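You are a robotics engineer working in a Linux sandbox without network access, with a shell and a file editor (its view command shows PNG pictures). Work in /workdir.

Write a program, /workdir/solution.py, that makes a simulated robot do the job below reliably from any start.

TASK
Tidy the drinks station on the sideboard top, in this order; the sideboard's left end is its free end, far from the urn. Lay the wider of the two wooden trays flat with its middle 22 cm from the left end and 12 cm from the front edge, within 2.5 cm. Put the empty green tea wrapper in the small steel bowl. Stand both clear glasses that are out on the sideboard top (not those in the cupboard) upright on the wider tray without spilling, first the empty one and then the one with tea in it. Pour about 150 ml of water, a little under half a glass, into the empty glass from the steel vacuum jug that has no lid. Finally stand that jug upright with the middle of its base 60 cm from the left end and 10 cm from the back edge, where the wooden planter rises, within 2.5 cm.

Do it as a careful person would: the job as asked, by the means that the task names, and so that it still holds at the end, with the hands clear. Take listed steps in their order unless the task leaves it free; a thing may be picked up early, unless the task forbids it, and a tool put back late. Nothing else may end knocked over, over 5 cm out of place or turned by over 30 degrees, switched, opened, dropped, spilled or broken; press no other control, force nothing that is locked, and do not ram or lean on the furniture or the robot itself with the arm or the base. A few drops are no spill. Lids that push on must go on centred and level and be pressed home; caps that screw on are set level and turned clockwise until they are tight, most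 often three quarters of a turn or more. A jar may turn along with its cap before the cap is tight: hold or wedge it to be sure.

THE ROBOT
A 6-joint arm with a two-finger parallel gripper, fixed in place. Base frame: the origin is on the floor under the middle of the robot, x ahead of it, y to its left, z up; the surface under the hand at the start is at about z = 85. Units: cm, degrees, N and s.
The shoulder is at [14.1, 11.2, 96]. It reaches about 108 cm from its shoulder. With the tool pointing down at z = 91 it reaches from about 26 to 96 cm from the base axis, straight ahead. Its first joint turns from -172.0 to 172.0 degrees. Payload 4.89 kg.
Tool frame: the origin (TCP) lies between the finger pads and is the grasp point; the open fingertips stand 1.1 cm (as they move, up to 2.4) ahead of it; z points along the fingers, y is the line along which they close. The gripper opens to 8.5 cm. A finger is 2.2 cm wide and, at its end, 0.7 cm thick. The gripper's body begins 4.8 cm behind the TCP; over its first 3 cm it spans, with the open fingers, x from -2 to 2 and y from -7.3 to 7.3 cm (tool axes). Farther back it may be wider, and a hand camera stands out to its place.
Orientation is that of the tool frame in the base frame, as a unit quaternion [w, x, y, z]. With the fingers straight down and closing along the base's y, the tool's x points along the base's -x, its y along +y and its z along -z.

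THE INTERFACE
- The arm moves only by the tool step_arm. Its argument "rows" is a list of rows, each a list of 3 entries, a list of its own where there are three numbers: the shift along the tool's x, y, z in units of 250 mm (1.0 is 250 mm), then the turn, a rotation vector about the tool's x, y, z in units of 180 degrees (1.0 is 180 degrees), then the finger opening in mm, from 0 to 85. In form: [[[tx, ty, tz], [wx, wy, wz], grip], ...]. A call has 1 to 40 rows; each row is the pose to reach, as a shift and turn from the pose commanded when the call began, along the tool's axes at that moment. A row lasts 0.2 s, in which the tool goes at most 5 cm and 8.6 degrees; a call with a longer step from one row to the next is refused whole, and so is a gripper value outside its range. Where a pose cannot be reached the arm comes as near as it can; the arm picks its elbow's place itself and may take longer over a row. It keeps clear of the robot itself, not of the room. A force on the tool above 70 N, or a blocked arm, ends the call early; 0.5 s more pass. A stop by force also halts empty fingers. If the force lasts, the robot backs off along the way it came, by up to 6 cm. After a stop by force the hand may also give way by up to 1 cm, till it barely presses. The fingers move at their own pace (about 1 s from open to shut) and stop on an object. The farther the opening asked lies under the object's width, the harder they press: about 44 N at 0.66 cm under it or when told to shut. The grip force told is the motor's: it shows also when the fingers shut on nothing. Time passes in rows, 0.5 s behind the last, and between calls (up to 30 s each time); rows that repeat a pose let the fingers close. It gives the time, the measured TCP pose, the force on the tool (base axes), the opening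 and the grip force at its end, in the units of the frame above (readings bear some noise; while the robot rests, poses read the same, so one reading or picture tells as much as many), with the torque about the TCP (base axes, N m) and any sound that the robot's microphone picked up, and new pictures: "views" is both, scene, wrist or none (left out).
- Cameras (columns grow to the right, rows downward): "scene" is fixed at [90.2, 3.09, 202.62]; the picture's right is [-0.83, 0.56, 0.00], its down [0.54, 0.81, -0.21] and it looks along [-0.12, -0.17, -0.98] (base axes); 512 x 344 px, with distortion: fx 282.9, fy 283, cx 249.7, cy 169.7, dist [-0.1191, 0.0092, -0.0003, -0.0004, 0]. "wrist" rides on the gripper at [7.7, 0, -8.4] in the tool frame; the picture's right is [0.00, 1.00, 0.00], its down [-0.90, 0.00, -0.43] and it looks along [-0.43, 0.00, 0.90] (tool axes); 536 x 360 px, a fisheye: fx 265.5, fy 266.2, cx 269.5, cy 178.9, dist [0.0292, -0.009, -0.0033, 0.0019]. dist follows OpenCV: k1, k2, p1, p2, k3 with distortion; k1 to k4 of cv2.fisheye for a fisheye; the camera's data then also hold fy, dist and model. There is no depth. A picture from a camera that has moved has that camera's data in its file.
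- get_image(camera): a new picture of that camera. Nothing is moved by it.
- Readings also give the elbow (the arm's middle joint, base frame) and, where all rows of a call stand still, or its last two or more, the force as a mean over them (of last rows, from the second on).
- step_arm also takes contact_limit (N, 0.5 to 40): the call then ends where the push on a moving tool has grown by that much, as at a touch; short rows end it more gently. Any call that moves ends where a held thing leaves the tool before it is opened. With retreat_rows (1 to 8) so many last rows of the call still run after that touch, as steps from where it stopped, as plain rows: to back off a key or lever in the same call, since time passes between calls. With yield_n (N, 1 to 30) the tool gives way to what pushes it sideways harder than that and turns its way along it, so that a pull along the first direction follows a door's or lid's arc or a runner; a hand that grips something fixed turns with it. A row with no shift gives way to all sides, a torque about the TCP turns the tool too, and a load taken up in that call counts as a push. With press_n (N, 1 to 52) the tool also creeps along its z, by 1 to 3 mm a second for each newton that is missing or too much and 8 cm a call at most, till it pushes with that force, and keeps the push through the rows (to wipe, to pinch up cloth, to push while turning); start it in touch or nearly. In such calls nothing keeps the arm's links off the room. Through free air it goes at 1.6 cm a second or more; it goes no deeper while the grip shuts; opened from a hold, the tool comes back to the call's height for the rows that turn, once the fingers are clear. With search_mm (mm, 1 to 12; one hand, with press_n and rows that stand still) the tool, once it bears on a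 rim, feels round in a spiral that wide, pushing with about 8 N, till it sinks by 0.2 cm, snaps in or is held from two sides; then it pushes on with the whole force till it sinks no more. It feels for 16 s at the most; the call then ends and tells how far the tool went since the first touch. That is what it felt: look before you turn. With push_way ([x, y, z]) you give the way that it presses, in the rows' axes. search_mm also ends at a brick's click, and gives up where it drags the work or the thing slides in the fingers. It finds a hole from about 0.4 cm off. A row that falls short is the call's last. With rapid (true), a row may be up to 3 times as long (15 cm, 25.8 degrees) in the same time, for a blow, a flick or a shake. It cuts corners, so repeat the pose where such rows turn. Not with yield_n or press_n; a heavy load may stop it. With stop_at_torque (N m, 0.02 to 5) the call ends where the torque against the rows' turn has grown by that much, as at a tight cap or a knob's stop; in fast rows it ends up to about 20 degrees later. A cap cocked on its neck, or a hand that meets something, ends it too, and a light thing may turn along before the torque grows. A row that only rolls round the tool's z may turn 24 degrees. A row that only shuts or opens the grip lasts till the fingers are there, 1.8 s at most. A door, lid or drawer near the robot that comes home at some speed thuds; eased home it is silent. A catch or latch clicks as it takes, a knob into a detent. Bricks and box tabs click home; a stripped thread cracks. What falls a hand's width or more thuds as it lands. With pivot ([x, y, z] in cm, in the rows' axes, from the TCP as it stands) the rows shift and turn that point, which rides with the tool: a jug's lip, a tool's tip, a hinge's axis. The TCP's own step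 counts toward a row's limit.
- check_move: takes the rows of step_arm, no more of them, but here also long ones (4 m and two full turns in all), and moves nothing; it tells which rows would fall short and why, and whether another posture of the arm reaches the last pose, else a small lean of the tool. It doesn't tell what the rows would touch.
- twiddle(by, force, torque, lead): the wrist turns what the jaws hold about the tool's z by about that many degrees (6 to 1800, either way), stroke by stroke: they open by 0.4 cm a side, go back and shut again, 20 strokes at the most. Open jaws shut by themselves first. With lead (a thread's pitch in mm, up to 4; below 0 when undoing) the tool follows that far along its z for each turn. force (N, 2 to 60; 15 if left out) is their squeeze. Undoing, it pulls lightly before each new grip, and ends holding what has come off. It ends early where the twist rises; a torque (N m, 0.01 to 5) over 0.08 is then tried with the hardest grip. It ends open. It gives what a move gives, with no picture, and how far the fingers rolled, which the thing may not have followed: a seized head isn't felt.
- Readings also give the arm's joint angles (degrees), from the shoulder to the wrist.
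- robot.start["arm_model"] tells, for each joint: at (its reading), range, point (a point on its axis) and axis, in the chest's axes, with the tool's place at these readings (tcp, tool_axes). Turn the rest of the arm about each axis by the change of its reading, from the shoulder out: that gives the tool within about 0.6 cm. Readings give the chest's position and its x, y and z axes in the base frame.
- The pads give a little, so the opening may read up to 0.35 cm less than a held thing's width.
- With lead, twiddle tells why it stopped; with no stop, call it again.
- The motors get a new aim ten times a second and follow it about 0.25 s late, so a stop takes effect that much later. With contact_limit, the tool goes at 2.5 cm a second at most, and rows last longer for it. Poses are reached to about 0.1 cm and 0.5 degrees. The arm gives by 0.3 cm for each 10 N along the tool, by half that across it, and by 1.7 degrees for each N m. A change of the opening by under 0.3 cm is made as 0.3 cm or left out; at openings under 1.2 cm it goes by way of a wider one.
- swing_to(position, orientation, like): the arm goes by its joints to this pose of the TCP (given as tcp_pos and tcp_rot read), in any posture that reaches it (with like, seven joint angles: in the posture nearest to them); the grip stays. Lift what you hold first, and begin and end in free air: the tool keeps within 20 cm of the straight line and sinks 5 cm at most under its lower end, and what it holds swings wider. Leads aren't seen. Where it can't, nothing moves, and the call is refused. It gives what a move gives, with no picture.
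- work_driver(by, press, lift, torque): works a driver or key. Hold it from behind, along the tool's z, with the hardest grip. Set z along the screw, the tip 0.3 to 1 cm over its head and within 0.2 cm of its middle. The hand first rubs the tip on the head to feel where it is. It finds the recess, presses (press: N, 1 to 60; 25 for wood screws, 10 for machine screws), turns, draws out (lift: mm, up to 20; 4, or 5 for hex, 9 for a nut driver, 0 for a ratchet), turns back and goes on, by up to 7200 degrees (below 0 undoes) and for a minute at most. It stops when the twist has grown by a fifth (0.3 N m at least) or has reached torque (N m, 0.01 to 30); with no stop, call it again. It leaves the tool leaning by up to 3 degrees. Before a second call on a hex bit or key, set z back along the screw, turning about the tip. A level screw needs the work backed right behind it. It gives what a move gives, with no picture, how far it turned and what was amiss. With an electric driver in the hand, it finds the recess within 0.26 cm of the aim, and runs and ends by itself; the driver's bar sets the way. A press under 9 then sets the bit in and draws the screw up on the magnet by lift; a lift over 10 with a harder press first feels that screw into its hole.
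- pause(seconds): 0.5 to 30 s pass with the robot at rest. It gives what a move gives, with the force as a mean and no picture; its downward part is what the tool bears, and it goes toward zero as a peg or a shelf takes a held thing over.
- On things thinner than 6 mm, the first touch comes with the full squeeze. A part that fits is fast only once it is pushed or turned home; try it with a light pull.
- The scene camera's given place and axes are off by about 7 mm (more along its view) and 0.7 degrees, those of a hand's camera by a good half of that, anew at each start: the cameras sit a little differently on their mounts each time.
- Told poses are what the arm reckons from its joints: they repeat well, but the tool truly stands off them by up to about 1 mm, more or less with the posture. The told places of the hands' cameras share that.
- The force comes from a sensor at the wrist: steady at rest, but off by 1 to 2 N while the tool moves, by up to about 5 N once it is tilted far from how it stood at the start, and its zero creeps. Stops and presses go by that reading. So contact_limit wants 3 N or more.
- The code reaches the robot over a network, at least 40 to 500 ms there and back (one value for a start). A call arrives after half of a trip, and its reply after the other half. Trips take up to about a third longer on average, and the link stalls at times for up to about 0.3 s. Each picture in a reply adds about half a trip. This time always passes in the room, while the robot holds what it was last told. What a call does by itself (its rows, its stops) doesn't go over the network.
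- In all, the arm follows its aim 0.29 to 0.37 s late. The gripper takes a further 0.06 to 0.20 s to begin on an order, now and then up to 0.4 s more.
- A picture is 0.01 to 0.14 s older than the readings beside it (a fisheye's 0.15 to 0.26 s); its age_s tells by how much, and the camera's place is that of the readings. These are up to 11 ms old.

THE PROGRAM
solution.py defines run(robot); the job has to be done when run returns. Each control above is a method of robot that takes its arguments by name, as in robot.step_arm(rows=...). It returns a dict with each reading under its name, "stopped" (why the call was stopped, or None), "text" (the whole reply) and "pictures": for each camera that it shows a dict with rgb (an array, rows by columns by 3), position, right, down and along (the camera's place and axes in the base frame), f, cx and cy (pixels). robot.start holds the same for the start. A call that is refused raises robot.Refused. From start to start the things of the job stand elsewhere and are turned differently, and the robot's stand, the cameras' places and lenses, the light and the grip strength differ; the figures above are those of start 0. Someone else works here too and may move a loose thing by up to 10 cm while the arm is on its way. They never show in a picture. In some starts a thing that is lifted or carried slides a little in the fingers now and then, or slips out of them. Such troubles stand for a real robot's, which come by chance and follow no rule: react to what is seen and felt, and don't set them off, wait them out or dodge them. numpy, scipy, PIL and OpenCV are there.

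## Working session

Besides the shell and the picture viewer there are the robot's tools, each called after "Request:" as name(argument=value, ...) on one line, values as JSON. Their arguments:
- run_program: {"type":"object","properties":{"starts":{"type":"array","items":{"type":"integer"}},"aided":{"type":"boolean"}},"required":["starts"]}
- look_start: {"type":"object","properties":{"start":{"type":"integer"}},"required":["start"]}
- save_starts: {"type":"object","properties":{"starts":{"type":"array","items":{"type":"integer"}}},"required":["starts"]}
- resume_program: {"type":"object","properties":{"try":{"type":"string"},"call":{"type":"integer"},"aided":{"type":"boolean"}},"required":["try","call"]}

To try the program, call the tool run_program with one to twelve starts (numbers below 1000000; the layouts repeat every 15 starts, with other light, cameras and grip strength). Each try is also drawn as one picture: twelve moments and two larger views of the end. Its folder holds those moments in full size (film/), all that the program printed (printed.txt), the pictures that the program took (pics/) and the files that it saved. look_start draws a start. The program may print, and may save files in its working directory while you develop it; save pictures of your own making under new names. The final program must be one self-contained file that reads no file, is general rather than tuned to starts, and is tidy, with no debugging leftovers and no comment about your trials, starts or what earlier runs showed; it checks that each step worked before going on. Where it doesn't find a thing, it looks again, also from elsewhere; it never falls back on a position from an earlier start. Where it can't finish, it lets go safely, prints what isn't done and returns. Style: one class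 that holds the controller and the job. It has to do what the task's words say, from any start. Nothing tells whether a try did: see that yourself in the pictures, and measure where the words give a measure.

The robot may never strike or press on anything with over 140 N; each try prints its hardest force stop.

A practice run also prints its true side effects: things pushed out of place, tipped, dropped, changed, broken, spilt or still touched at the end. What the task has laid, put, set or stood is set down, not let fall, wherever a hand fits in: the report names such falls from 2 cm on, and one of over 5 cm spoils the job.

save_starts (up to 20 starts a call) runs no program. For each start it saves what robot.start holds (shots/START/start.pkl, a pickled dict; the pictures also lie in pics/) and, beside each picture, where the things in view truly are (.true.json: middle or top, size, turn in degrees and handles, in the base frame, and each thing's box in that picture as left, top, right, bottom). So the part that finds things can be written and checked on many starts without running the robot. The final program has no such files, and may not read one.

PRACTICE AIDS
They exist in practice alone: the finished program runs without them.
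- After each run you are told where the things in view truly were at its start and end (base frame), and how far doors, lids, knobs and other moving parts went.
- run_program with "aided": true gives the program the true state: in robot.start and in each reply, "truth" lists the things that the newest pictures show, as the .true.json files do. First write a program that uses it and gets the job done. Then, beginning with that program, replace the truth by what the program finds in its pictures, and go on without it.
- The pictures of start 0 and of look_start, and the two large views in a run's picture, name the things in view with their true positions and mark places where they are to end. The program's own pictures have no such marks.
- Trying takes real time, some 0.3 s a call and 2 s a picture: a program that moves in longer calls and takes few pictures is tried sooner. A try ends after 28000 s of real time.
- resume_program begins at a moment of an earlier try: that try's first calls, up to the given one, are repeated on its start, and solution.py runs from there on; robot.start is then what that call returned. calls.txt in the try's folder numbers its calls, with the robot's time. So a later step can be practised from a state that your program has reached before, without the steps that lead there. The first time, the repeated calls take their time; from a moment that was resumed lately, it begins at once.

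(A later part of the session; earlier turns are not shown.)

```bash
cd /workdir; wc dev/main.py; sed -n 1,420p dev/main.py
```

```text
 1165  7428 61366 dev/main.py
"""Tidies the drinks station: tray, tea wrapper, two glasses, a pour and the jug.

Lengths are in cm, angles in degrees, forces in N. Everything is planned in the sideboard's frame:
its origin is the front left corner of the top, x runs to the back, y to the left, z up.
"""
import cv2
import numpy as np
from scipy import ndimage, optimize, sparse
from scipy.sparse import csgraph
from scipy.spatial.transform import Rotation, Slerp

X, Y, Z = np.eye(3)
OUT_OF_REACH = 'the pose is out of reach'
TOP_HEIGHT = 85.0
END_OVERHANG = 0.4  # how far the frame's rounded edge shows past the top's left end
WHOLE_TOP = (3, 68, -112, -2)  # the part of the top that is searched: x from, to, y from, to

TRAY_GOAL = np.array([12.0, -22.0, 0.0])
JUG_FROM_LEFT, JUG_FROM_BACK = 60.0, 10.0
POUR_ML, POUR_SLACK = 150.0, 20.0

# The shapes of the things.
TRAY_LENGTH, WIDE_TRAY, NARROW_TRAY, TRAY_HEIGHT, TRAY_FLOOR = 30.0, 18.8, 14.0, 1.75, 0.75
BOWL_RIM, BOWL_HEIGHT = 4.9, 5.2
GLASS_RIM, GLASS_HEIGHT, GLASS_WALL_LEAN = 4.53, 8.6, 7.0
GLASS_LEVELS, GLASS_RADII, GLASS_ML = (1.15, 4.0, 8.6), (3.65, 4.08, 4.4), (0.0, 132.0, 378.0)  # its inside
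# The jug, from the middle of its base, with x toward the spout: a steel body under a black collar.
JUG_LEVELS = np.array([0.0, 2.0, 5.0, 12.0, 16.0, 20.0, 23.7, 27.0, 29.8])
JUG_RADII = np.array([6.5, 6.8, 6.9, 6.7, 6.35, 5.85, 5.3, 4.9, 4.85])
JUG_COLLAR, JUG_HEIGHT = 23.7, 29.8
JUG_LIP = np.array([6.0, 0.0, 29.6])
JUG_HANDLE = np.array([[-x, 0, z] for x, z in (
    (9.7, 13.7), (9.92, 14.4), (10.1, 15.1), (10.3, 16), (10.47, 17), (10.6, 18), (10.73, 20), (10.73, 22),
    (10.5, 24), (10.15, 25.1), (9.6, 26), (8.8, 26.8), (7.8, 27.2))])
JUG_GRASP = JUG_HANDLE[5]
POUR_HEADING = -95.0
PINCHES = (3, 0, 3, 0, 3, 0)
JUG_STOP = np.array([33.0, -11.0, 0.0])  # where the jug is upright before and after the pour
JUG_REST = np.array([59.0, -14.0, 0.0])  # where it waits while the water in the glass is looked at
WRIST_SENSOR = 0.14  # metres behind the TCP
ML_PER_NEWTON, ML_PER_NEWTON_METRE = 102.0, 1000.0

# Rounds of places (x, y, z, heading, lean) from which the hand camera covers the top.
LOOKOUTS = (
    ((14, -30, 30, 0, 0), (14, -72, 30, 0, 0), (39, -35, 28, 0, 8), (37, -60, 25, 0, 10), (37, -82, 25, -20, 10)),
    ((10, -50, 26, 15, 0), (22, -88, 26, -20, 5), (26, -20, 28, 25, 5), (30, -72, 22, -10, 15),
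     (44, -50, 24, -20, 15), (40, -92, 24, -30, 20)),
    ((20, -40, 36, -25, -5), (20, -65, 22, 10, 0), (30, -95, 22, -35, 20), (44, -72, 22, 5, 20),
     (44, -25, 24, 20, 10)),
)


def turn(axis, degrees):
    return Rotation.from_rotvec(np.asarray(axis) * degrees, degrees=True).as_matrix()


def toward(heading):
    return turn(Z, heading) @ X


def hand(heading=0.0, lean=0.0):
    """The tool's axes with the fingers leaning from straight down toward a heading."""
    return turn(Z, heading) @ turn(Y, 180 - lean)


def fingertip(opening):
    """How far the fingertips stand ahead of the TCP at an opening in mm."""
    return 0.9 * np.sqrt(32.6 - (opening / 20 - 0.49) ** 2) - 2.77


def around(point, reach):
    """The box on the top within reach of a point."""
    x, y = np.clip(point[:2], [0, -120], [75, 0])
    return max(x - reach, -3), x + reach, y - reach, min(y + reach, 3)


def apart(a, b):
    return np.linalg.norm((np.asarray(a) - b)[..., :2], axis=-1)


def grid(box, height, scale):
    """The points of a box on a level plane, `scale` of them per cm."""
    x, y = np.meshgrid(np.arange(box[0], box[1], 1 / scale), np.arange(box[2], box[3], 1 / scale), indexing='ij')
    return np.stack([x, y, np.full(x.shape, height)], -1)


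def circle(count):
    angles = np.linspace(0, 2 * np.pi, count, endpoint=False)
    return np.column_stack([np.cos(angles), np.sin(angles), np.zeros(count)])


def tray_outline(width, heading):
    """Points on a tray's rim, from its middle, and the outward directions there."""
    half = np.array([TRAY_LENGTH / 2, width / 2, 1.0])
    points = circle(120) / np.cbrt((np.abs(circle(120) / half) ** 3).sum(1))[:, None]
    outward = points * np.abs(points) / half ** 3
    outward /= np.linalg.norm(outward, axis=1, keepdims=True)
    return points @ turn(Z, heading).T, outward @ turn(Z, heading).T


def jug_radius(level):
    return np.interp(level, JUG_LEVELS, JUG_RADII)


def jug_outline(eye):
    """The jug's contours as seen from a point in its frame: points, outward directions, and which are black."""
    bearing, distance = np.arctan2(eye[1], eye[0]), np.hypot(*eye[:2])
    levels = np.arange(1.0, 29.5)
    radii = jug_radius(levels)
    flare = np.gradient(radii)
    grazing = (radii + flare * (eye[2] - levels)) / distance
    parts = []
    for side in (-1, 1):
        angles = bearing + side * np.arccos(np.clip(grazing, -1, 1))
        radial = np.column_stack([np.cos(angles), np.sin(angles), 0 * angles])
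        points = radial * radii[:, None] + np.outer(levels, Z)
        keep = np.abs(grazing) < 0.9
        parts.append((points[keep], (radial - np.outer(flare, Z))[keep], levels[keep] > JUG_COLLAR))

    radial = circle(36)
    for level, end in ((0.0, -1), (JUG_COLLAR, -1), (JUG_HEIGHT, 1)):
        points = radial * jug_radius(level) + level * Z
        rays = (eye - points) / np.linalg.norm(eye - points, axis=1, keepdims=True)
        facing = (rays * (radial + 0.1 * Z)).sum(1)
        keep = facing > 0.1 if level == JUG_COLLAR else (facing > 0) != (end * rays[:, 2] > 0)
        if level == JUG_HEIGHT:
            keep &= radial[:, 0] < 0.8
        outward = np.cross(np.cross(Z, radial), rays)
        outward *= np.sign((outward * (end * Z + radial * (level != JUG_COLLAR))).sum(1))[:, None]
        parts.append((points[keep], outward[keep], np.full(keep.sum(), level > 0)))

    across = np.cross(np.gradient(JUG_HANDLE, axis=0), JUG_HANDLE - eye)
    across /= np.linalg.norm(across, axis=1, keepdims=True)
    half = np.linalg.norm(across * [0.66, 1.2, 0.66], axis=1, keepdims=True)
    parts += [(JUG_HANDLE + side * across * half, side * across, np.ones(len(half), bool)) for side in (-1, 1)]
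    points, outward, black = (np.concatenate(column) for column in zip(*parts))
    return points, outward / np.linalg.norm(outward, axis=1, keepdims=True), black


class DrinksStation:
    def __init__(self, robot):
        self.robot = robot
        self.state = robot.start
        self.grip = 85.0
        self.origin, self.axes = TOP_HEIGHT * Z, np.eye(3)  # the sideboard's frame in the base frame
        self.mounts = {'wrist': np.zeros(6), 'scene': np.zeros(6)}  # corrections of the cameras' poses
        self.places = {}  # where each thing was last seen
        self.headings = {}
        self.holding = None
        self.tray_laden = False
        self.jug_in_hand = None  # the jug's base and axes in the tool's frame
        self.jug_weight = 0.0
        self.unloaded = 0.0  # the upward force that is read with nothing in the hand
        self.random = np.random.default_rng(0)

    def run(self):
        steps = [
            ('finding the sideboard', self.find_sideboard),
            ('laying the wide tray', self.lay_tray),
            ('putting the wrapper in the bowl', self.put_wrapper_away),
            ('standing the empty glass on the tray', lambda: self.stand_glass('empty glass')),
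            ('standing the tea glass on the tray', lambda: self.stand_glass('tea glass')),
            ('pouring the water', self.pour_water),
            ('standing the jug in its place', self.stand_jug),
            ('the last check', self.check_station),
        ]
        for done, (_, step) in enumerate(steps):
            try:
                step()
            except (RuntimeError, self.robot.Refused) as trouble:
                print(f'Stopped: {trouble}. Not done:', '; '.join(name for name, _ in steps[done:]))
                break
        else:
            print('The drinks station is tidy.')
        try:
            self.let_go()
        except (RuntimeError, self.robot.Refused) as trouble:
            print(f'The hand may not be clear: {trouble}.')

    # ---------------------------------------------------------------- moving

    @property
    def pos(self):
        return self.axes.T @ (np.array(self.state['tcp_pos']) - self.origin)

    @property
    def ori(self):
        return self.axes.T @ Rotation.from_quat(np.roll(self.state['tcp_rot'], -1)).as_matrix()

    def send(self, poses, grips=None, **options):
        """Runs one row for each pose and tells why the call was stopped, if it was."""
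        pos, ori = self.pos, self.ori
        grips = [self.grip] * len(poses) if grips is None else grips
        rows = [[(ori.T @ (p - pos) / 25).tolist(),
                 (Rotation.from_matrix(ori.T @ r).as_rotvec() / np.pi).tolist(), float(grip)]
                for (p, r), grip in zip(poses, grips)]
        self.state = self.robot.step_arm(rows=rows, views='none', **options)
        self.grip = grips[-1]
        return self.state['stopped']

    def follow(self, poses, step=4.5, spin=8.0, **options):
        """Goes through the poses with soft starts and stops; tells why it ended early, if it did."""
        poses = [(self.pos, self.ori)] + list(poses)
        points = np.array([p for p, _ in poses])
        turns = Rotation.from_matrix(np.array([r for _, r in poses]))
        rows = np.maximum(np.linalg.norm(np.diff(points, axis=0), axis=1) / step,
                          np.degrees((turns[:-1].inv() * turns[1:]).magnitude()) / spin)
        knots = np.r_[0, np.cumsum(rows + 1e-6)]
        ends = np.linspace(0, knots[-1], int(knots[-1] // 25) + 2)
        for begin, end in zip(ends, ends[1:]):
            share = np.linspace(0, 1, int(1.5 * (end - begin)) + 2)[1:]
            at = np.minimum(begin + (end - begin) * share ** 2 * (3 - 2 * share), knots[-1])
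            path = np.column_stack([np.interp(at, knots, column) for column in points.T])
            stopped = self.send(list(zip(path, Slerp(knots, turns)(at).as_matrix())), **options)
            if stopped:
                return stopped
            if 'press_n' not in options and np.linalg.norm(self.pos - path[-1]) > 2:
                return OUT_OF_REACH
        return None

    def move(self, pos, ori=None, **options):
        """A move with nothing in the hand that has to arrive."""
        pose = np.array(pos, float), self.ori if ori is None else ori
        for _ in range(3):
            stopped = self.follow([pose], **options)
            if not stopped:
                return
            if 'left the tool' not in stopped:
                break
        raise RuntimeError(f'the hand did not get through ({stopped})')

    def feel(self, pos, limit=4.0, step=0.4):
        """Goes slowly toward a point and tells whether the hand met something on the way."""
        count = min(40, int(np.linalg.norm(pos - self.pos) / step) + 1)
        poses = [(p, self.ori) for p in np.linspace(self.pos, pos, count + 1)[1:]]
        return bool(self.send(poses, contact_limit=limit))

    def fingers(self, opening):
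        """Opens or shuts the fingers and gives the width at which they came to rest."""
        for _ in range(2):
            if not self.send([(self.pos, self.ori)] * 3, [opening] * 3):
                break
        return self.state['grip_width']

    def rise(self, height):
        if self.pos[2] < height:
            self.move([*self.pos[:2], height])

    def lean_to(self, point):
        """A heading and a lean of the fingers with which the arm reaches a point on the top well."""
        way = point + self.axes.T @ self.origin
        heading = np.degrees(np.arctan2(way[1], way[0]))
        return np.clip(heading, -30, 10), np.clip(1.3 * (np.hypot(*way[:2]) - 82), 0, 30)

    def route(self, start, goal, radius, ignore=()):
        """A low way across the top for a round thing: round the others if it can, else over them."""
        cells = grid((0, 72, -115, 1), 0.0, 1)
        depth, along = cells[..., 0], cells[..., 1]
        # Tall things stand along the back on the right, and the top has edges to fall from.
        cost = 1 + sum(np.maximum(0, over) ** 2 for over in (9 - depth, along + 9, np.minimum(depth - 51, -50 - along)))
        height = np.full(depth.shape, 1.3)
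        for name, place in self.places.items():
            if name in ignore or name == 'wrapper':
                continue
            if name in self.headings and 'tray' in name:
                outline = place + tray_outline(WIDE_TRAY if name == 'wide tray' else NARROW_TRAY, self.headings[name])[0]
                free = np.ones(depth.shape, np.uint8)
                cv2.fillPoly(free, [np.rint(outline[:, 1::-1] - cells[0, 0, 1::-1]).astype(np.int32)], 0)
                gap, top = ndimage.distance_transform_edt(free) - radius, TRAY_HEIGHT
            else:
                size, top = {'bowl': (5.0, BOWL_HEIGHT), 'jug': (12.0, 30.0)}.get(name, (4.7, GLASS_HEIGHT))
                gap = apart(cells, place) - size - radius
            cost = cost + 0.05 * top ** 2 * np.clip(4 - gap, 0, 4) ** 2
            height = np.where(gap < 0.8, np.maximum(height, min(top, GLASS_HEIGHT) + 1.3), height)

        index = np.arange(depth.size).reshape(depth.shape)
        links = [(index[:-1], index[1:], 1.0), (index[:, :-1], index[:, 1:], 1.0),
                 (index[:-1, :-1], index[1:, 1:], 1.41), (index[:-1, 1:], index[1:, :-1], 1.41)]
        graph = sum(sparse.coo_matrix((length * (cost.flat[a] + cost.flat[b]).ravel(), (a.ravel(), b.ravel())),
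                                      shape=(depth.size,) * 2) for a, b, length in links)
        first, last = (apart(cells, point).argmin() for point in (start, goal))
        onward = csgraph.dijkstra(graph, directed=False, indices=last, return_predecessors=True)[1]
        way = [first]
        while way[-1] != last:
            way.append(onward[way[-1]])
        path = np.vstack([[start] * 6, cells.reshape(-1, 3)[way], [goal] * 6])
        path = ndimage.uniform_filter1d(path, 7, axis=0, mode='nearest')
        lifts = ndimage.maximum_filter1d(np.pad(height.flat[way], 6, mode='edge'), 9)
        path[:, 2] = ndimage.uniform_filter1d(lifts, 7, mode='nearest')
        return path

    # ---------------------------------------------------------------- seeing

    def picture(self, camera='wrist'):
        picture = dict(self.robot.get_image(camera=camera)['pictures'][camera], camera=camera, grip=self.grip)
        picture['log'] = np.log(np.asarray(picture['rgb'], np.float32) + 10)
        return picture

    def look(self, x, y, z, heading, lean):
        """A picture from a pose of the hand, or from as near to it as the arm reaches."""
        stopped = self.follow([(np.array([x, y, z], float), hand(heading, lean))])
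        if stopped and stopped != OUT_OF_REACH:
            raise RuntimeError(f'the hand did not get through ({stopped})')
        return self.picture()

    def eye(self, picture, mount=None):
        """The place and the axes (right, down, along) of the camera that took a picture."""
        mount = self.mounts[picture['camera']] if mount is None else mount
        axes = self.axes.T @ np.column_stack([picture['right'], picture['down'], picture['along']])
        place = self.axes.T @ (np.array(picture['position']) - self.origin)
        return place + axes @ mount[:3], axes @ turn(mount[3:], 1)

    def pixels(self, picture, points):
        """Where points appear in a picture, and whether they are in view and clear of the fingers."""
        place, axes = self.eye(picture)
        x, y, z = np.moveaxis((points - place) @ axes, -1, 0)
        k = picture['dist']
        if picture['model'] == 'fisheye':
            off = np.hypot(x, y) + 1e-9
            angle = np.arctan2(off, z)
            scale = angle * np.polyval([k[3], k[2], k[1], k[0], 1], angle ** 2) / off
            x, y, seen = x * scale, y * scale, angle < 1.06
        else:
            x, y = x / z, y / z
            r2 = x * x + y * y
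            scale, seen = np.polyval([k[4], k[1], k[0], 1], r2), (z > 0) & (r2 < 2)
            x, y = (x * scale + 2 * k[2] * x * y + k[3] * (r2 + 2 * x * x),
                    y * scale + 2 * k[3] * x * y + k[2] * (r2 + 2 * y * y))
        u, v = picture['f'] * x + picture['cx'], picture['fy'] * y + picture['cy']
        rows, columns = picture['log'].shape[:2]
        seen &= (u > 2) & (u < columns - 3) & (v > 2) & (v < rows - 3)
        if picture['camera'] == 'wrist':
            beside = np.abs(x) - 0.07 - 0.0042 * picture['grip']
            seen &= y < np.select([beside < -0.16, beside < 0.14], [0.48, 0.08], 0.27)
        return np.stack([u, v], -1).astype(np.float32), seen

    def from_above(self, picture, box, height, scale):
        """A picture's log colours on a level plane, with `scale` cells per cm; also what is seen, and the cells."""
        cells = grid(box, height, scale)
        uv, seen = self.pixels(picture, cells)
        return cv2.remap(picture['log'], uv, None, cv2.INTER_LINEAR, borderMode=cv2.BORDER_REPLICATE), seen, cells

    def colours(self, pictures, points):
        """The log colours of the points that the pictures show."""
        found = []
        for picture in pictures:
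            uv, seen = self.pixels(picture, points)
            found.append(cv2.remap(picture['log'], uv[None], None, cv2.INTER_LINEAR)[0][seen])
        return np.vstack(found)

    def calibrate(self, pictures, box):
        """Corrects both cameras' poses so that the pattern on the top coincides in all pictures."""
        scale, half = 4, 13
        views = []
        for picture in pictures:
            image, seen, cells = self.from_above(picture, box, 0.0, scale)
            pattern = image @ np.float32([1.3, 0.2, -1])
            views.append((ndimage.gaussian_filter(pattern, 1.2) - ndimage.gaussian_filter(pattern, 6), seen))
        matches = []
        for i, j in zip(*np.triu_indices(len(pictures), 1)):
            slack = 20 if pictures[j]['camera'] == 'scene' else 10
            wide = half + slack
            mask = ndimage.minimum_filter(views[i][1] & views[j][1], 2 * half + 9).astype(np.uint8)
            mask[:wide] = mask[-wide:] = mask[:, :wide] = mask[:, -wide:] = 0
            corners = cv2.goodFeaturesToTrack(views[i][0], 40, 0.04, 9, mask=mask, blockSize=9)
            here, there = [], []
            for c, r in [] if corners is None else corners[:, 0].astype(int):
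                fit = cv2.matchTemplate(views[j][0][r - wide:r + wide + 1, c - wide:c + wide + 1],
                                        views[i][0][r - half:r + half + 1, c - half:c + half + 1], cv2.TM_CCOEFF_NORMED)
                if fit.max() > 0.75:
                    here.append(cells[r, c])
                    there.append(cells[r, c] + np.r_[self.summit(fit) - slack, 0] / scale)
            if here:
                matches.append([(pictures[n], (np.array(points) - self.eye(pictures[n])[0]) @ self.eye(pictures[n])[1])
                                for n, points in ((i, here), (j, there))])
        if sum(len(pair[0][1]) for pair in matches) < 30:
            return False

        def on_top(picture, rays, mounts):
            place, axes = self.eye(picture, mounts[:6] if picture['camera'] == 'wrist' else mounts[6:])
            rays = rays @ axes.T
            return place[:2] - rays[:, :2] * place[2] / rays[:, 2:]

        def misfit(mounts):
            gaps = [(on_top(*a, mounts) - on_top(*b, mounts)).ravel() / 0.08 for a, b in matches]
            return np.concatenate(gaps + [mounts / np.repeat([0.5, 1.0], 6)])

        mounts = np.zeros(12)
        for loss in ('soft_l1', 'cauchy'):
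            mounts = optimize.least_squares(misfit, mounts, loss=loss).x
        self.mounts = {'wrist': mounts[:6], 'scene': mounts[6:]}
        return np.median(np.abs(misfit(mounts))) < 1.5

    @staticmethod
    def summit(values):
        """The row and column of a map's highest point, to a fraction of a cell."""
        r, c = np.unravel_index(values.argmax(), values.shape)
        padded = np.pad(values, 1, mode='reflect')
        lines = padded[r:r + 3, c + 1], padded[r + 1, c:c + 3]
        return np.array([r, c]) + [0.5 * (a - b) / (a + b - 2 * top - 1e-9) for a, top, b in lines]

    @staticmethod
    def along_outline(fields, offsets, weights):
        """For every cell, the mean of the weighted fields on an outline (in cells) laid around it."""
        size = int(np.abs(offsets).max()) + 2
        r, c = (np.rint(offsets[:, :2]).astype(int) + size).T
        total = 0
        for field, weight in zip(fields, weights):
            kernel = np.zeros((2 * size + 1,) * 2, np.float32)
            np.add.at(kernel, (r, c), weight / len(offsets))
            total = total + cv2.filter2D(np.float32(field), -1, kernel, borderType=cv2.BORDER_CONSTANT)
        return total

    def profile(self, pictures, box, axis, blend):
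        """A blend of the colours across a box on the top, as the median along the other axis."""
        views = [self.from_above(picture, box, 0.0, 4) for picture in pictures]
        values = np.ma.concatenate([np.ma.array(image @ blend, mask=~seen) for image, seen, _ in views], 1 - axis)
        return views[0][2][..., axis].mean(1 - axis), np.ma.median(values, 1 - axis).filled(np.nan)

    def see_edge(self, pictures, box, axis):
```

```bash
cd /workdir; sed -n 420,800p dev/main.py
```

```text
    def see_edge(self, pictures, box, axis):
        """The outer side of the wooden frame round the runner: the front edge (axis 0) or the left end (1)."""
        places, wood = self.profile(pictures, box, axis, np.array([1, 0, -1]))
        if axis == 0:
            places, wood = places[::-1], wood[::-1]
        strips = np.lib.stride_tricks.sliding_window_view(wood, 30)
        contrast = strips[:, 12:21].mean(1) - np.maximum(strips[:, :8].mean(1), strips[:, 21:].mean(1))
        contrast = np.nan_to_num(contrast)
        if contrast.max() < 0.25:
            return None
        return np.interp(self.summit(contrast[None])[1] + 20.5, np.arange(len(places)), places)

    def see_tray(self, pictures, box, width):
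        """The middle and the heading of the tray of this width, or None."""
        scale, fields = 3, 0
        for picture in pictures:
            image, seen, cells = self.from_above(picture, np.add(box, [-16, 16, -16, 16]), TRAY_HEIGHT, scale)
            slope = np.array([ndimage.gaussian_filter(image[..., 0], 1.2, order) for order in ((1, 0), (0, 1))])
            fields = fields + np.array([*slope / np.sqrt((slope ** 2).sum(0) + 0.05 ** 2), np.ones(seen.shape)]) * seen
        inside = np.s_[16 * scale:-16 * scale, 16 * scale:-16 * scale]
        fields = fields[:2] / (fields[2] + 0.1)

        def fit(heading):
            points, outward = tray_outline(width, heading)
            return self.along_outline(fields, points * scale, -outward.T[:2])[inside]

        heading = max(range(-90, 90, 5), key=lambda h: fit(h).max())
        heading = max(range(heading - 3, heading + 4), key=lambda h: fit(h).max())
        score = fit(heading)
        if score.max() < 0.4:
            return None
        return np.r_[cells[inside][0, 0, :2] + self.summit(score) / scale, 0], heading

    def see_rims(self, pictures, box, radius, height, faintest, tint=0.0):
        """The middles of thin bright rings at a height, with their clearness, the clearest first."""
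        scale, fields = 6, 0
        for picture in pictures:
            image, seen, cells = self.from_above(picture, np.add(box, [-6, 6, -6, 6]), height, scale)
            grey = image.mean(2)
            bend = np.array([ndimage.gaussian_filter(grey, 1.0, order) for order in ((2, 0), (1, 1), (0, 2))])
            power = (bend ** 2).sum(0)
            clutter = cv2.GaussianBlur(power, (0, 0), scale)
            bend /= np.sqrt(power + 0.5 * clutter + faintest ** 2)
            a, b = (ndimage.gaussian_filter(image[..., 2] - image[..., 0], 1.2, order) for order in ((1, 0), (0, 1)))
            power = a * a + b * b
            bend -= tint * np.array([a * a - b * b, 2 * a * b, b * b - a * a]) / (power + cv2.GaussianBlur(power, (0, 0), scale) + 1e-4)
            fields = fields + np.array([*bend, np.ones(seen.shape)]) * seen
        u, v, _ = circle(180).T
        offsets = circle(180) * radius * scale
        score = self.along_outline(fields[:3], offsets, [-u * u, -2 * u * v, -v * v])
        score /= np.maximum(self.along_outline(fields[3:], offsets, [1.0]), 0.7) + 0.2
        score, cells = (whole[6 * scale:-6 * scale, 6 * scale:-6 * scale] for whole in (score, cells))
        rims = []
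        for _ in range(6):
            place = np.r_[cells[0, 0, :2] + self.summit(score) / scale, 0]
            rims.append((place, score.max()))
            score[apart(cells, place) < 3] = 0
        return rims

    def see_bowl(self, pictures, box):
        place, clearness = self.see_rims(pictures, box, BOWL_RIM, BOWL_HEIGHT, 0.05)[0]
        return place if clearness > 0.32 else None

    def see_glass(self, pictures, box, name):
        """The base of the tea glass or the empty glass, standing on the top or on the wide tray."""
        others = [self.places[other] for other in ('bowl', 'jug') if other in self.places]
        redness = [1, -1.5, 0.5]
        cast = np.median([np.median(picture['log'][::8, ::8] @ redness) for picture in pictures])
        rims = [(place + floor * Z, clearness) for floor in (0.0, TRAY_FLOOR)
                for place, clearness in self.see_rims(pictures, box, GLASS_RIM, GLASS_HEIGHT + floor, 0.008, 0.5)
                if self.on_tray(place) == (floor > 0)]
        for place, clearness in sorted(rims, key=lambda rim: -rim[1]):
            drink = self.colours(pictures, place + circle(30) * 2 + 3 * Z)
            if clearness < (0.48 if box == WHOLE_TOP else 0.36) or not len(drink):
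                continue
            is_tea = np.percentile(drink @ redness, 70) > cast + 0.27
            if is_tea == (name == 'tea glass') and all(apart(place, other) > 9 for other in others):
                return place
        return None

    def on_tray(self, place):
        if 'wide tray' not in self.places:
            return False
        local = (place - self.places['wide tray']) @ turn(Z, self.headings['wide tray'])
        return (np.abs(2 * local[:2] / [TRAY_LENGTH, WIDE_TRAY]) ** 3).sum() < 1

    def see_lime(self, pictures, box):
        """Which cells of a box, 16 to the square cm, are lime green; and the cells."""
        views = [self.from_above(picture, box, 1.2, 4) for picture in pictures]
        votes = sum(seen * ((image @ [-1, 1.5, -0.5] > 0.58) & (image @ [0, 1, -1] > 0.9)) for image, seen, _ in views)
        lime = ndimage.binary_closing(votes > 0.4 * sum(view[1] for view in views), iterations=3)
        return ndimage.binary_fill_holes(lime), views[0][2]

    def see_wrapper(self, pictures, box):
        """The middle of the largest lime green patch outside the bowl, and the heading for pinching it."""
        lime, cells = self.see_lime(pictures, box)
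        labels, count = ndimage.label(lime & (apart(cells, self.places.get('bowl', 99 * X)) > BOWL_RIM))
        areas = np.bincount(labels.ravel())[1:] / 16
        if not count or areas.max() < 2:
            return None
        patch = cells[labels == areas.argmax() + 1]
        _, (length, width), heading = cv2.minAreaRect(np.float32(patch[:, :2]))
        period = 180 if max(length, width) > 1.6 * min(length, width) else 90
        return patch.mean(0) * [1, 1, 0], (heading + 90 * (width > length) + period / 2) % period - period / 2

    def see(self, name, pictures, box):
        """Notes where the pictures show a thing within a box, and tells whether they do."""
        if name == 'bowl':
            found = self.see_bowl(pictures, box)
        elif name == 'wrapper':
            found = self.see_wrapper(pictures, box)
        elif 'tray' in name:
            found = self.see_tray(pictures, box, WIDE_TRAY if name == 'wide tray' else NARROW_TRAY)
        else:
            found = self.see_glass(pictures, box, name)
        if isinstance(found, tuple):
            self.places[name], self.headings[name] = found
        elif found is not None:
            self.places[name] = found
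        return found is not None

    def search(self, *names):
        """Looks over the whole top for these things, and again from elsewhere for those that it misses."""
        self.rise(22)
        for name in names:
            self.places.pop(name, None)
        for lookouts in LOOKOUTS:
            pictures = [self.look(*lookout) for lookout in lookouts]
            names = [name for name in names if not self.see(name, pictures, WHOLE_TOP)]
            if not names:
                return
        raise RuntimeError('not found: ' + ', '.join(names))

    def hover(self, name, pose_over):
        """Takes the hand to its pose over a thing, following the thing until a look confirms its place."""
        for _ in range(5):
            expected = self.places[name]
            self.move(*pose_over())
            if not self.see(name, [self.picture()], around(expected, 12)):
                self.search(name)
            elif apart(self.places[name], expected) < 1.2:
                return self.places[name]
        raise RuntimeError(f'no clear view of the {name}')

    def find_sideboard(self):
        """Finds the front left corner roughly, calibrates the cameras there, then measures the edges."""
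        self.rise(30)
        self.fingers(85)
        pictures = [self.picture('scene')]
        for x, y in ((42, -15), (36, 15), (52, 25), (50, -30)):
            front = self.see_edge(pictures, (10, 65, -50, 15), 0)
            left = None if front is None else self.see_edge(pictures, (front + 4, front + 28, -5, 75), 1)
            if left is not None:
                break
            pictures = [self.look(x, y, 36, 0, -8), self.picture('scene')]
        else:
            raise RuntimeError('the front left corner is not in view')
        self.origin = np.array([front, left, TOP_HEIGHT])

        pictures = []
        for height in (27, 33, 23):
            pictures += [self.look(x, y, height + up, heading, lean) for x, y, up, heading, lean in (
                (10, -13, 0, 0, -5), (18, -14, -3, 70, 0), (20, -28, -6, -60, 5), (11, -45, 3, 0, -5))]
            self.move([12, -75, 30], hand())
            self.mounts = {camera: np.zeros(6) for camera in self.mounts}
            if self.calibrate(pictures + [self.picture('scene')], (-3, 40, -70, 3)):
                near, far = (self.see_edge(pictures, (-7, 10, y - 13, y + 13), 0) for y in (-18, -58))
                left = self.see_edge(pictures, (4, 22, -10, 7), 1)
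                if None not in (near, far, left):
                    slant = (near - far) / 40
                    self.origin = self.origin + [near + slant * (18 + left), left + slant * 13 - END_OVERHANG, 0]
                    self.axes = turn(Z, -np.degrees(np.arctan(slant)))
                    return
        raise RuntimeError('the edges cannot be measured')

    # ---------------------------------------------------------------- tray

    def lay_tray(self):
        self.search('wide tray', 'narrow tray', 'bowl', 'tea glass', 'empty glass', 'wrapper')
        self.slide_tray()

    def tray_hold(self, place, heading):
        """The hand's pose with the fingertips on the tray's floor: in its middle, or behind its glasses."""
        offset, ori = (6.3, hand(heading - 90, -20)) if self.tray_laden else (0.0, hand(heading))
        tips = place + offset * toward(heading - 90) + (TRAY_FLOOR + 1.1 * abs(ori[2, 0])) * Z
        return tips - fingertip(self.grip) * ori[:, 2], ori

    def slide_tray(self):
        """Slides the wide tray to its place under the fingertips, its length along the front edge."""
        def over_tray():
            heading = self.tray_heading()
            return self.places['wide tray'] - 6 * toward(heading) + 25 * Z, hand(heading)

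        for attempt in range(10):
            self.fingers(85)
            place = self.hover('wide tray', over_tray)
            heading = self.tray_heading()
            if apart(place, TRAY_GOAL) < 1.0 and abs(heading - 90) < min(6 + 3 * attempt, 25):
                return
            if self.tray_laden:
                self.fingers(24)
            pos, ori = self.tray_hold(place, heading)
            self.move(pos - 16 * ori[:, 2], ori)
            self.move(pos - 3 * ori[:, 2])
            on_floor = self.feel(pos - 1.2 * Z) and abs(self.pos[2] - pos[2]) < 0.45
            self.see('wide tray', [self.picture(), self.picture('scene')], around(place, 11))
            if on_floor and apart(self.places['wide tray'], place) < 2.5:
                press = dict(press_n=20, push_way=(-ori[2]).tolist())
                self.send([(self.pos, self.ori)] * 4, **press)
                sunk = (self.pos[2] - pos[2]) * Z
                way = [self.tray_hold(point + sunk, h) for point, h in self.tray_way(place, heading)]
                self.follow(way, step=1.8, spin=3.5, **press)
                self.places['wide tray'] = place + (self.pos - pos) * [1, 1, 0]
                self.headings['wide tray'] = heading + Rotation.from_matrix(self.ori @ ori.T).as_rotvec(degrees=True)[2]
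            self.move(self.pos - 14 * self.ori[:, 2])
        raise RuntimeError('the tray does not come to its place')

    def tray_heading(self):
        """The wide tray's heading, of its two the one that suits the wrist."""
        return (self.headings['wide tray'] + 60) % 180 - 60

    def tray_way(self, start, heading):
        """Of several curved ways for the tray, the straightest that keeps clear of the other things.
        The tray only turns under the fingertips while it slides, so a short way gets a loop to the back."""
        share = np.linspace(0, 1, 16)[1:]
        others = [place for name, place in self.places.items()
                  if name == 'bowl' or 'glass' in name and not self.on_tray(place)]
        far = min(1, apart(start, TRAY_GOAL) / 30)
        loop = (1 - far) * min(6, abs(90 - heading) / 4) * X
        ways = []
        for bow in (0, 4, -4, 8, 12):
            for timing in (1, 0.5, 2, 4):
                way = [(start + s * (TRAY_GOAL - start) + np.sin(np.pi * s) * (far * bow * Y + loop),
                        heading + (90 - heading) * s ** timing) for s in share]
                rim = np.vstack([point + tray_outline(WIDE_TRAY, h)[0] for point, h in way])
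                gap = min([4.0, -rim[:, 1].max()] + [apart(rim, other).min() - 5 for other in others])
                ways.append((gap - 0.05 * abs(bow) - 0.1 * abs(np.log(timing)), way))
        return max(ways, key=lambda scored: scored[0])[1]

    # ---------------------------------------------------------------- wrapper

    def put_wrapper_away(self):
        """Pinches the wrapper up, lays it in the bowl and looks whether it lies there."""
        self.fingers(85)
        before = self.lime_in_bowl()
        for pinch in PINCHES:
            place = self.hover('wrapper', lambda: (self.places['wrapper'] + 3 * X + 16 * Z, hand()))
            self.move(place + 8 * Z, hand(self.headings['wrapper']))
            self.feel(place + 0.6 * Z, step=0.6)
            floor, ori = self.pos - (fingertip(85) - 0.05) * Z, self.ori
            # The fingertips skim the floor as they close, so the wrapper folds up between them.
            openings = np.repeat([76, 66, 56, 44, 30, pinch], 2)
            self.send([(floor + fingertip(opening) * Z, ori) for opening in openings], openings)
            self.fingers(pinch)
            self.move(self.pos + 9 * Z, step=2)
            self.drop_in_bowl()
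            if self.lime_in_bowl() > before + 2.5:
                del self.places['wrapper']
                return
            self.search('bowl', 'wrapper')
        raise RuntimeError('the wrapper does not stay in the bowl')

    def hover_over_bowl(self):
        return self.hover('bowl', lambda: (self.places['bowl'] + 5 * X + 15 * Z, hand()))

    def lime_in_bowl(self):
        """The square cm of lime green in the bowl, seen from two sides."""
        bowl, areas = self.hover_over_bowl(), []
        for aside, heading in ((0, 0), (-7, 30)):
            lime, cells = self.see_lime([self.look(bowl[0] + 5, bowl[1] + aside, 15, heading, 0)], around(bowl, 9))
            areas.append(np.sum(lime & (apart(cells, bowl) < BOWL_RIM)) / 16)
        self.note_lime(areas)  #DEV
        return np.mean(areas)

    def drop_in_bowl(self):
        """Lets the wrapper go low inside the bowl."""
        for _ in range(4):
            bowl = self.hover_over_bowl()
            self.move(bowl + 10 * Z)
            if not self.feel(bowl + 4.2 * Z, limit=5, step=0.6) or self.pos[2] < 5.5:
                break
            self.rise(14)
        self.fingers(50)
        self.move(self.pos + 7 * Z, step=1.5)
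        self.fingers(85)

    # ---------------------------------------------------------------- glasses

    def glass_hold(self, base, lean):
        """The hand's pose for a pinch on the right side of the rim of a glass standing there."""
        heading = self.lean_to(base)[0]
        ori = turn(Z, heading) @ turn(X, GLASS_WALL_LEAN) @ hand(0, lean)
        return base + toward(heading - 90) * (GLASS_RIM - 0.15) + (GLASS_HEIGHT - 1) * Z, ori

    def glass_spot(self, name):
        side = 1 if name == 'empty glass' else -1
        return self.places['wide tray'] + side * 6.8 * toward(self.tray_heading()) + TRAY_FLOOR * Z

    def glass_stands(self, name):
        """Looks from three sides whether a glass stands on its half of the tray."""
        x, y, _ = spot = self.glass_spot(name)
        self.rise(20)
        pictures = [self.look(x + dx, y + dy, 23, heading, 0) for dx, dy, heading in ((6, 0, 0), (8, -13, 20), (0, 7, -15))]
        self.see('wide tray', pictures, around(self.places['wide tray'], 12))
        return self.see(name, pictures, around(spot, 6)) and apart(self.places[name], self.glass_spot(name)) < 2

    def still_there(self, name, picture, doubted):
        """Whether a glass is where it was last seen. One picture can miss a clear glass,
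        so a place that was doubted before and has been found again is trusted."""
        place = self.places[name]
        seen = self.see_glass([picture], around(place, 3), name)
        return any(other is not None and apart(other, place) < 1.1 for other in (seen, doubted))

    def stand_glass(self, name):
        """Carries a glass by its rim, low over the top, to its half of the tray."""
        doubted = None
        for _ in range(7):
            self.search('bowl', *dict.fromkeys([name, 'tea glass']))
            place, spot = self.places[name], self.glass_spot(name)
            if apart(place, spot) > 2:
                lean = max(10, self.lean_to(place)[1])
                pos, ori = self.glass_hold(place, lean)
                self.fingers(42)
                self.move(pos - 15 * ori[:, 2], ori)
                self.move(pos - 6.5 * ori[:, 2], ori)
                if not self.still_there(name, self.picture(), doubted):
                    doubted = place
                    continue
                if not self.feel(pos, step=0.6) and 0.25 < self.fingers(0) < 1.2:
                    self.holding = name
                    self.carry_glass(place, lean)
                self.release_glass()
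                place = self.pos
            if apart(place, self.glass_spot(name)) < 10 and self.glass_stands(name):
                self.tray_laden = True
                return
        raise RuntimeError(f'the {name} does not come to stand on the tray')

    def carry_glass(self, place, lean):
        """Carries the held glass over its spot, and on from there if the tray turns out to lie elsewhere."""
        for _ in range(3):
            path = self.route(place, self.glass_spot(self.holding), 4.3, ignore=[self.holding])
            if self.follow([self.glass_hold(point, lean) for point in path], step=2.6, spin=4):
                return
            place = path[-1]
            self.see('wide tray', [self.picture(), self.picture('scene')], around(self.places['wide tray'], 12))
            if apart(place, self.glass_spot(self.holding)) < 1.2:
                return

    def check_glass(self, name):
        """Makes sure that a glass stands on the tray, and the tray at its place."""
        for _ in range(3):
            if not self.glass_stands(name):
                self.stand_glass(name)
            if apart(self.places['wide tray'], TRAY_GOAL) < 1.7:
                return
            self.slide_tray()
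        raise RuntimeError('the tray does not stay at its place')

    def release_glass(self):
        if self.holding and self.state['grip_width'] > 0.25:
            self.feel(self.pos * [1, 1, 0] + (GLASS_HEIGHT - 2) * Z, limit=3.5, step=0.2)
        self.fingers(30)
        self.holding = None
        self.move(self.pos - 8 * self.ori[:, 2], step=2)

    # ---------------------------------------------------------------- jug

    def fit_jug(self, pictures, base, ori, pivot, spread):
        """Fits the jug's contours to the pictures' edges, from a guess that may be off by about `spread`
        (shifts along, and turns about, the jug's axes at a pivot). Gives base, axes and how well they match."""
        offsets = np.linspace(-3, 3, 151)
        spread, moved = np.array(spread, float), np.zeros(6)
        for width in (1.0, 0.3):
            edges, rates = [], []
            for picture in pictures:
                points, outward, black = jug_outline((self.eye(picture)[0] - base) @ ori)
                uv, seen = self.pixels(picture, base + (points[:, None] + offsets[:, None] * outward[:, None]) @ ori.T)
                keep = seen[:, 60:91].all(1)
                if not keep.any():
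                    continue
```

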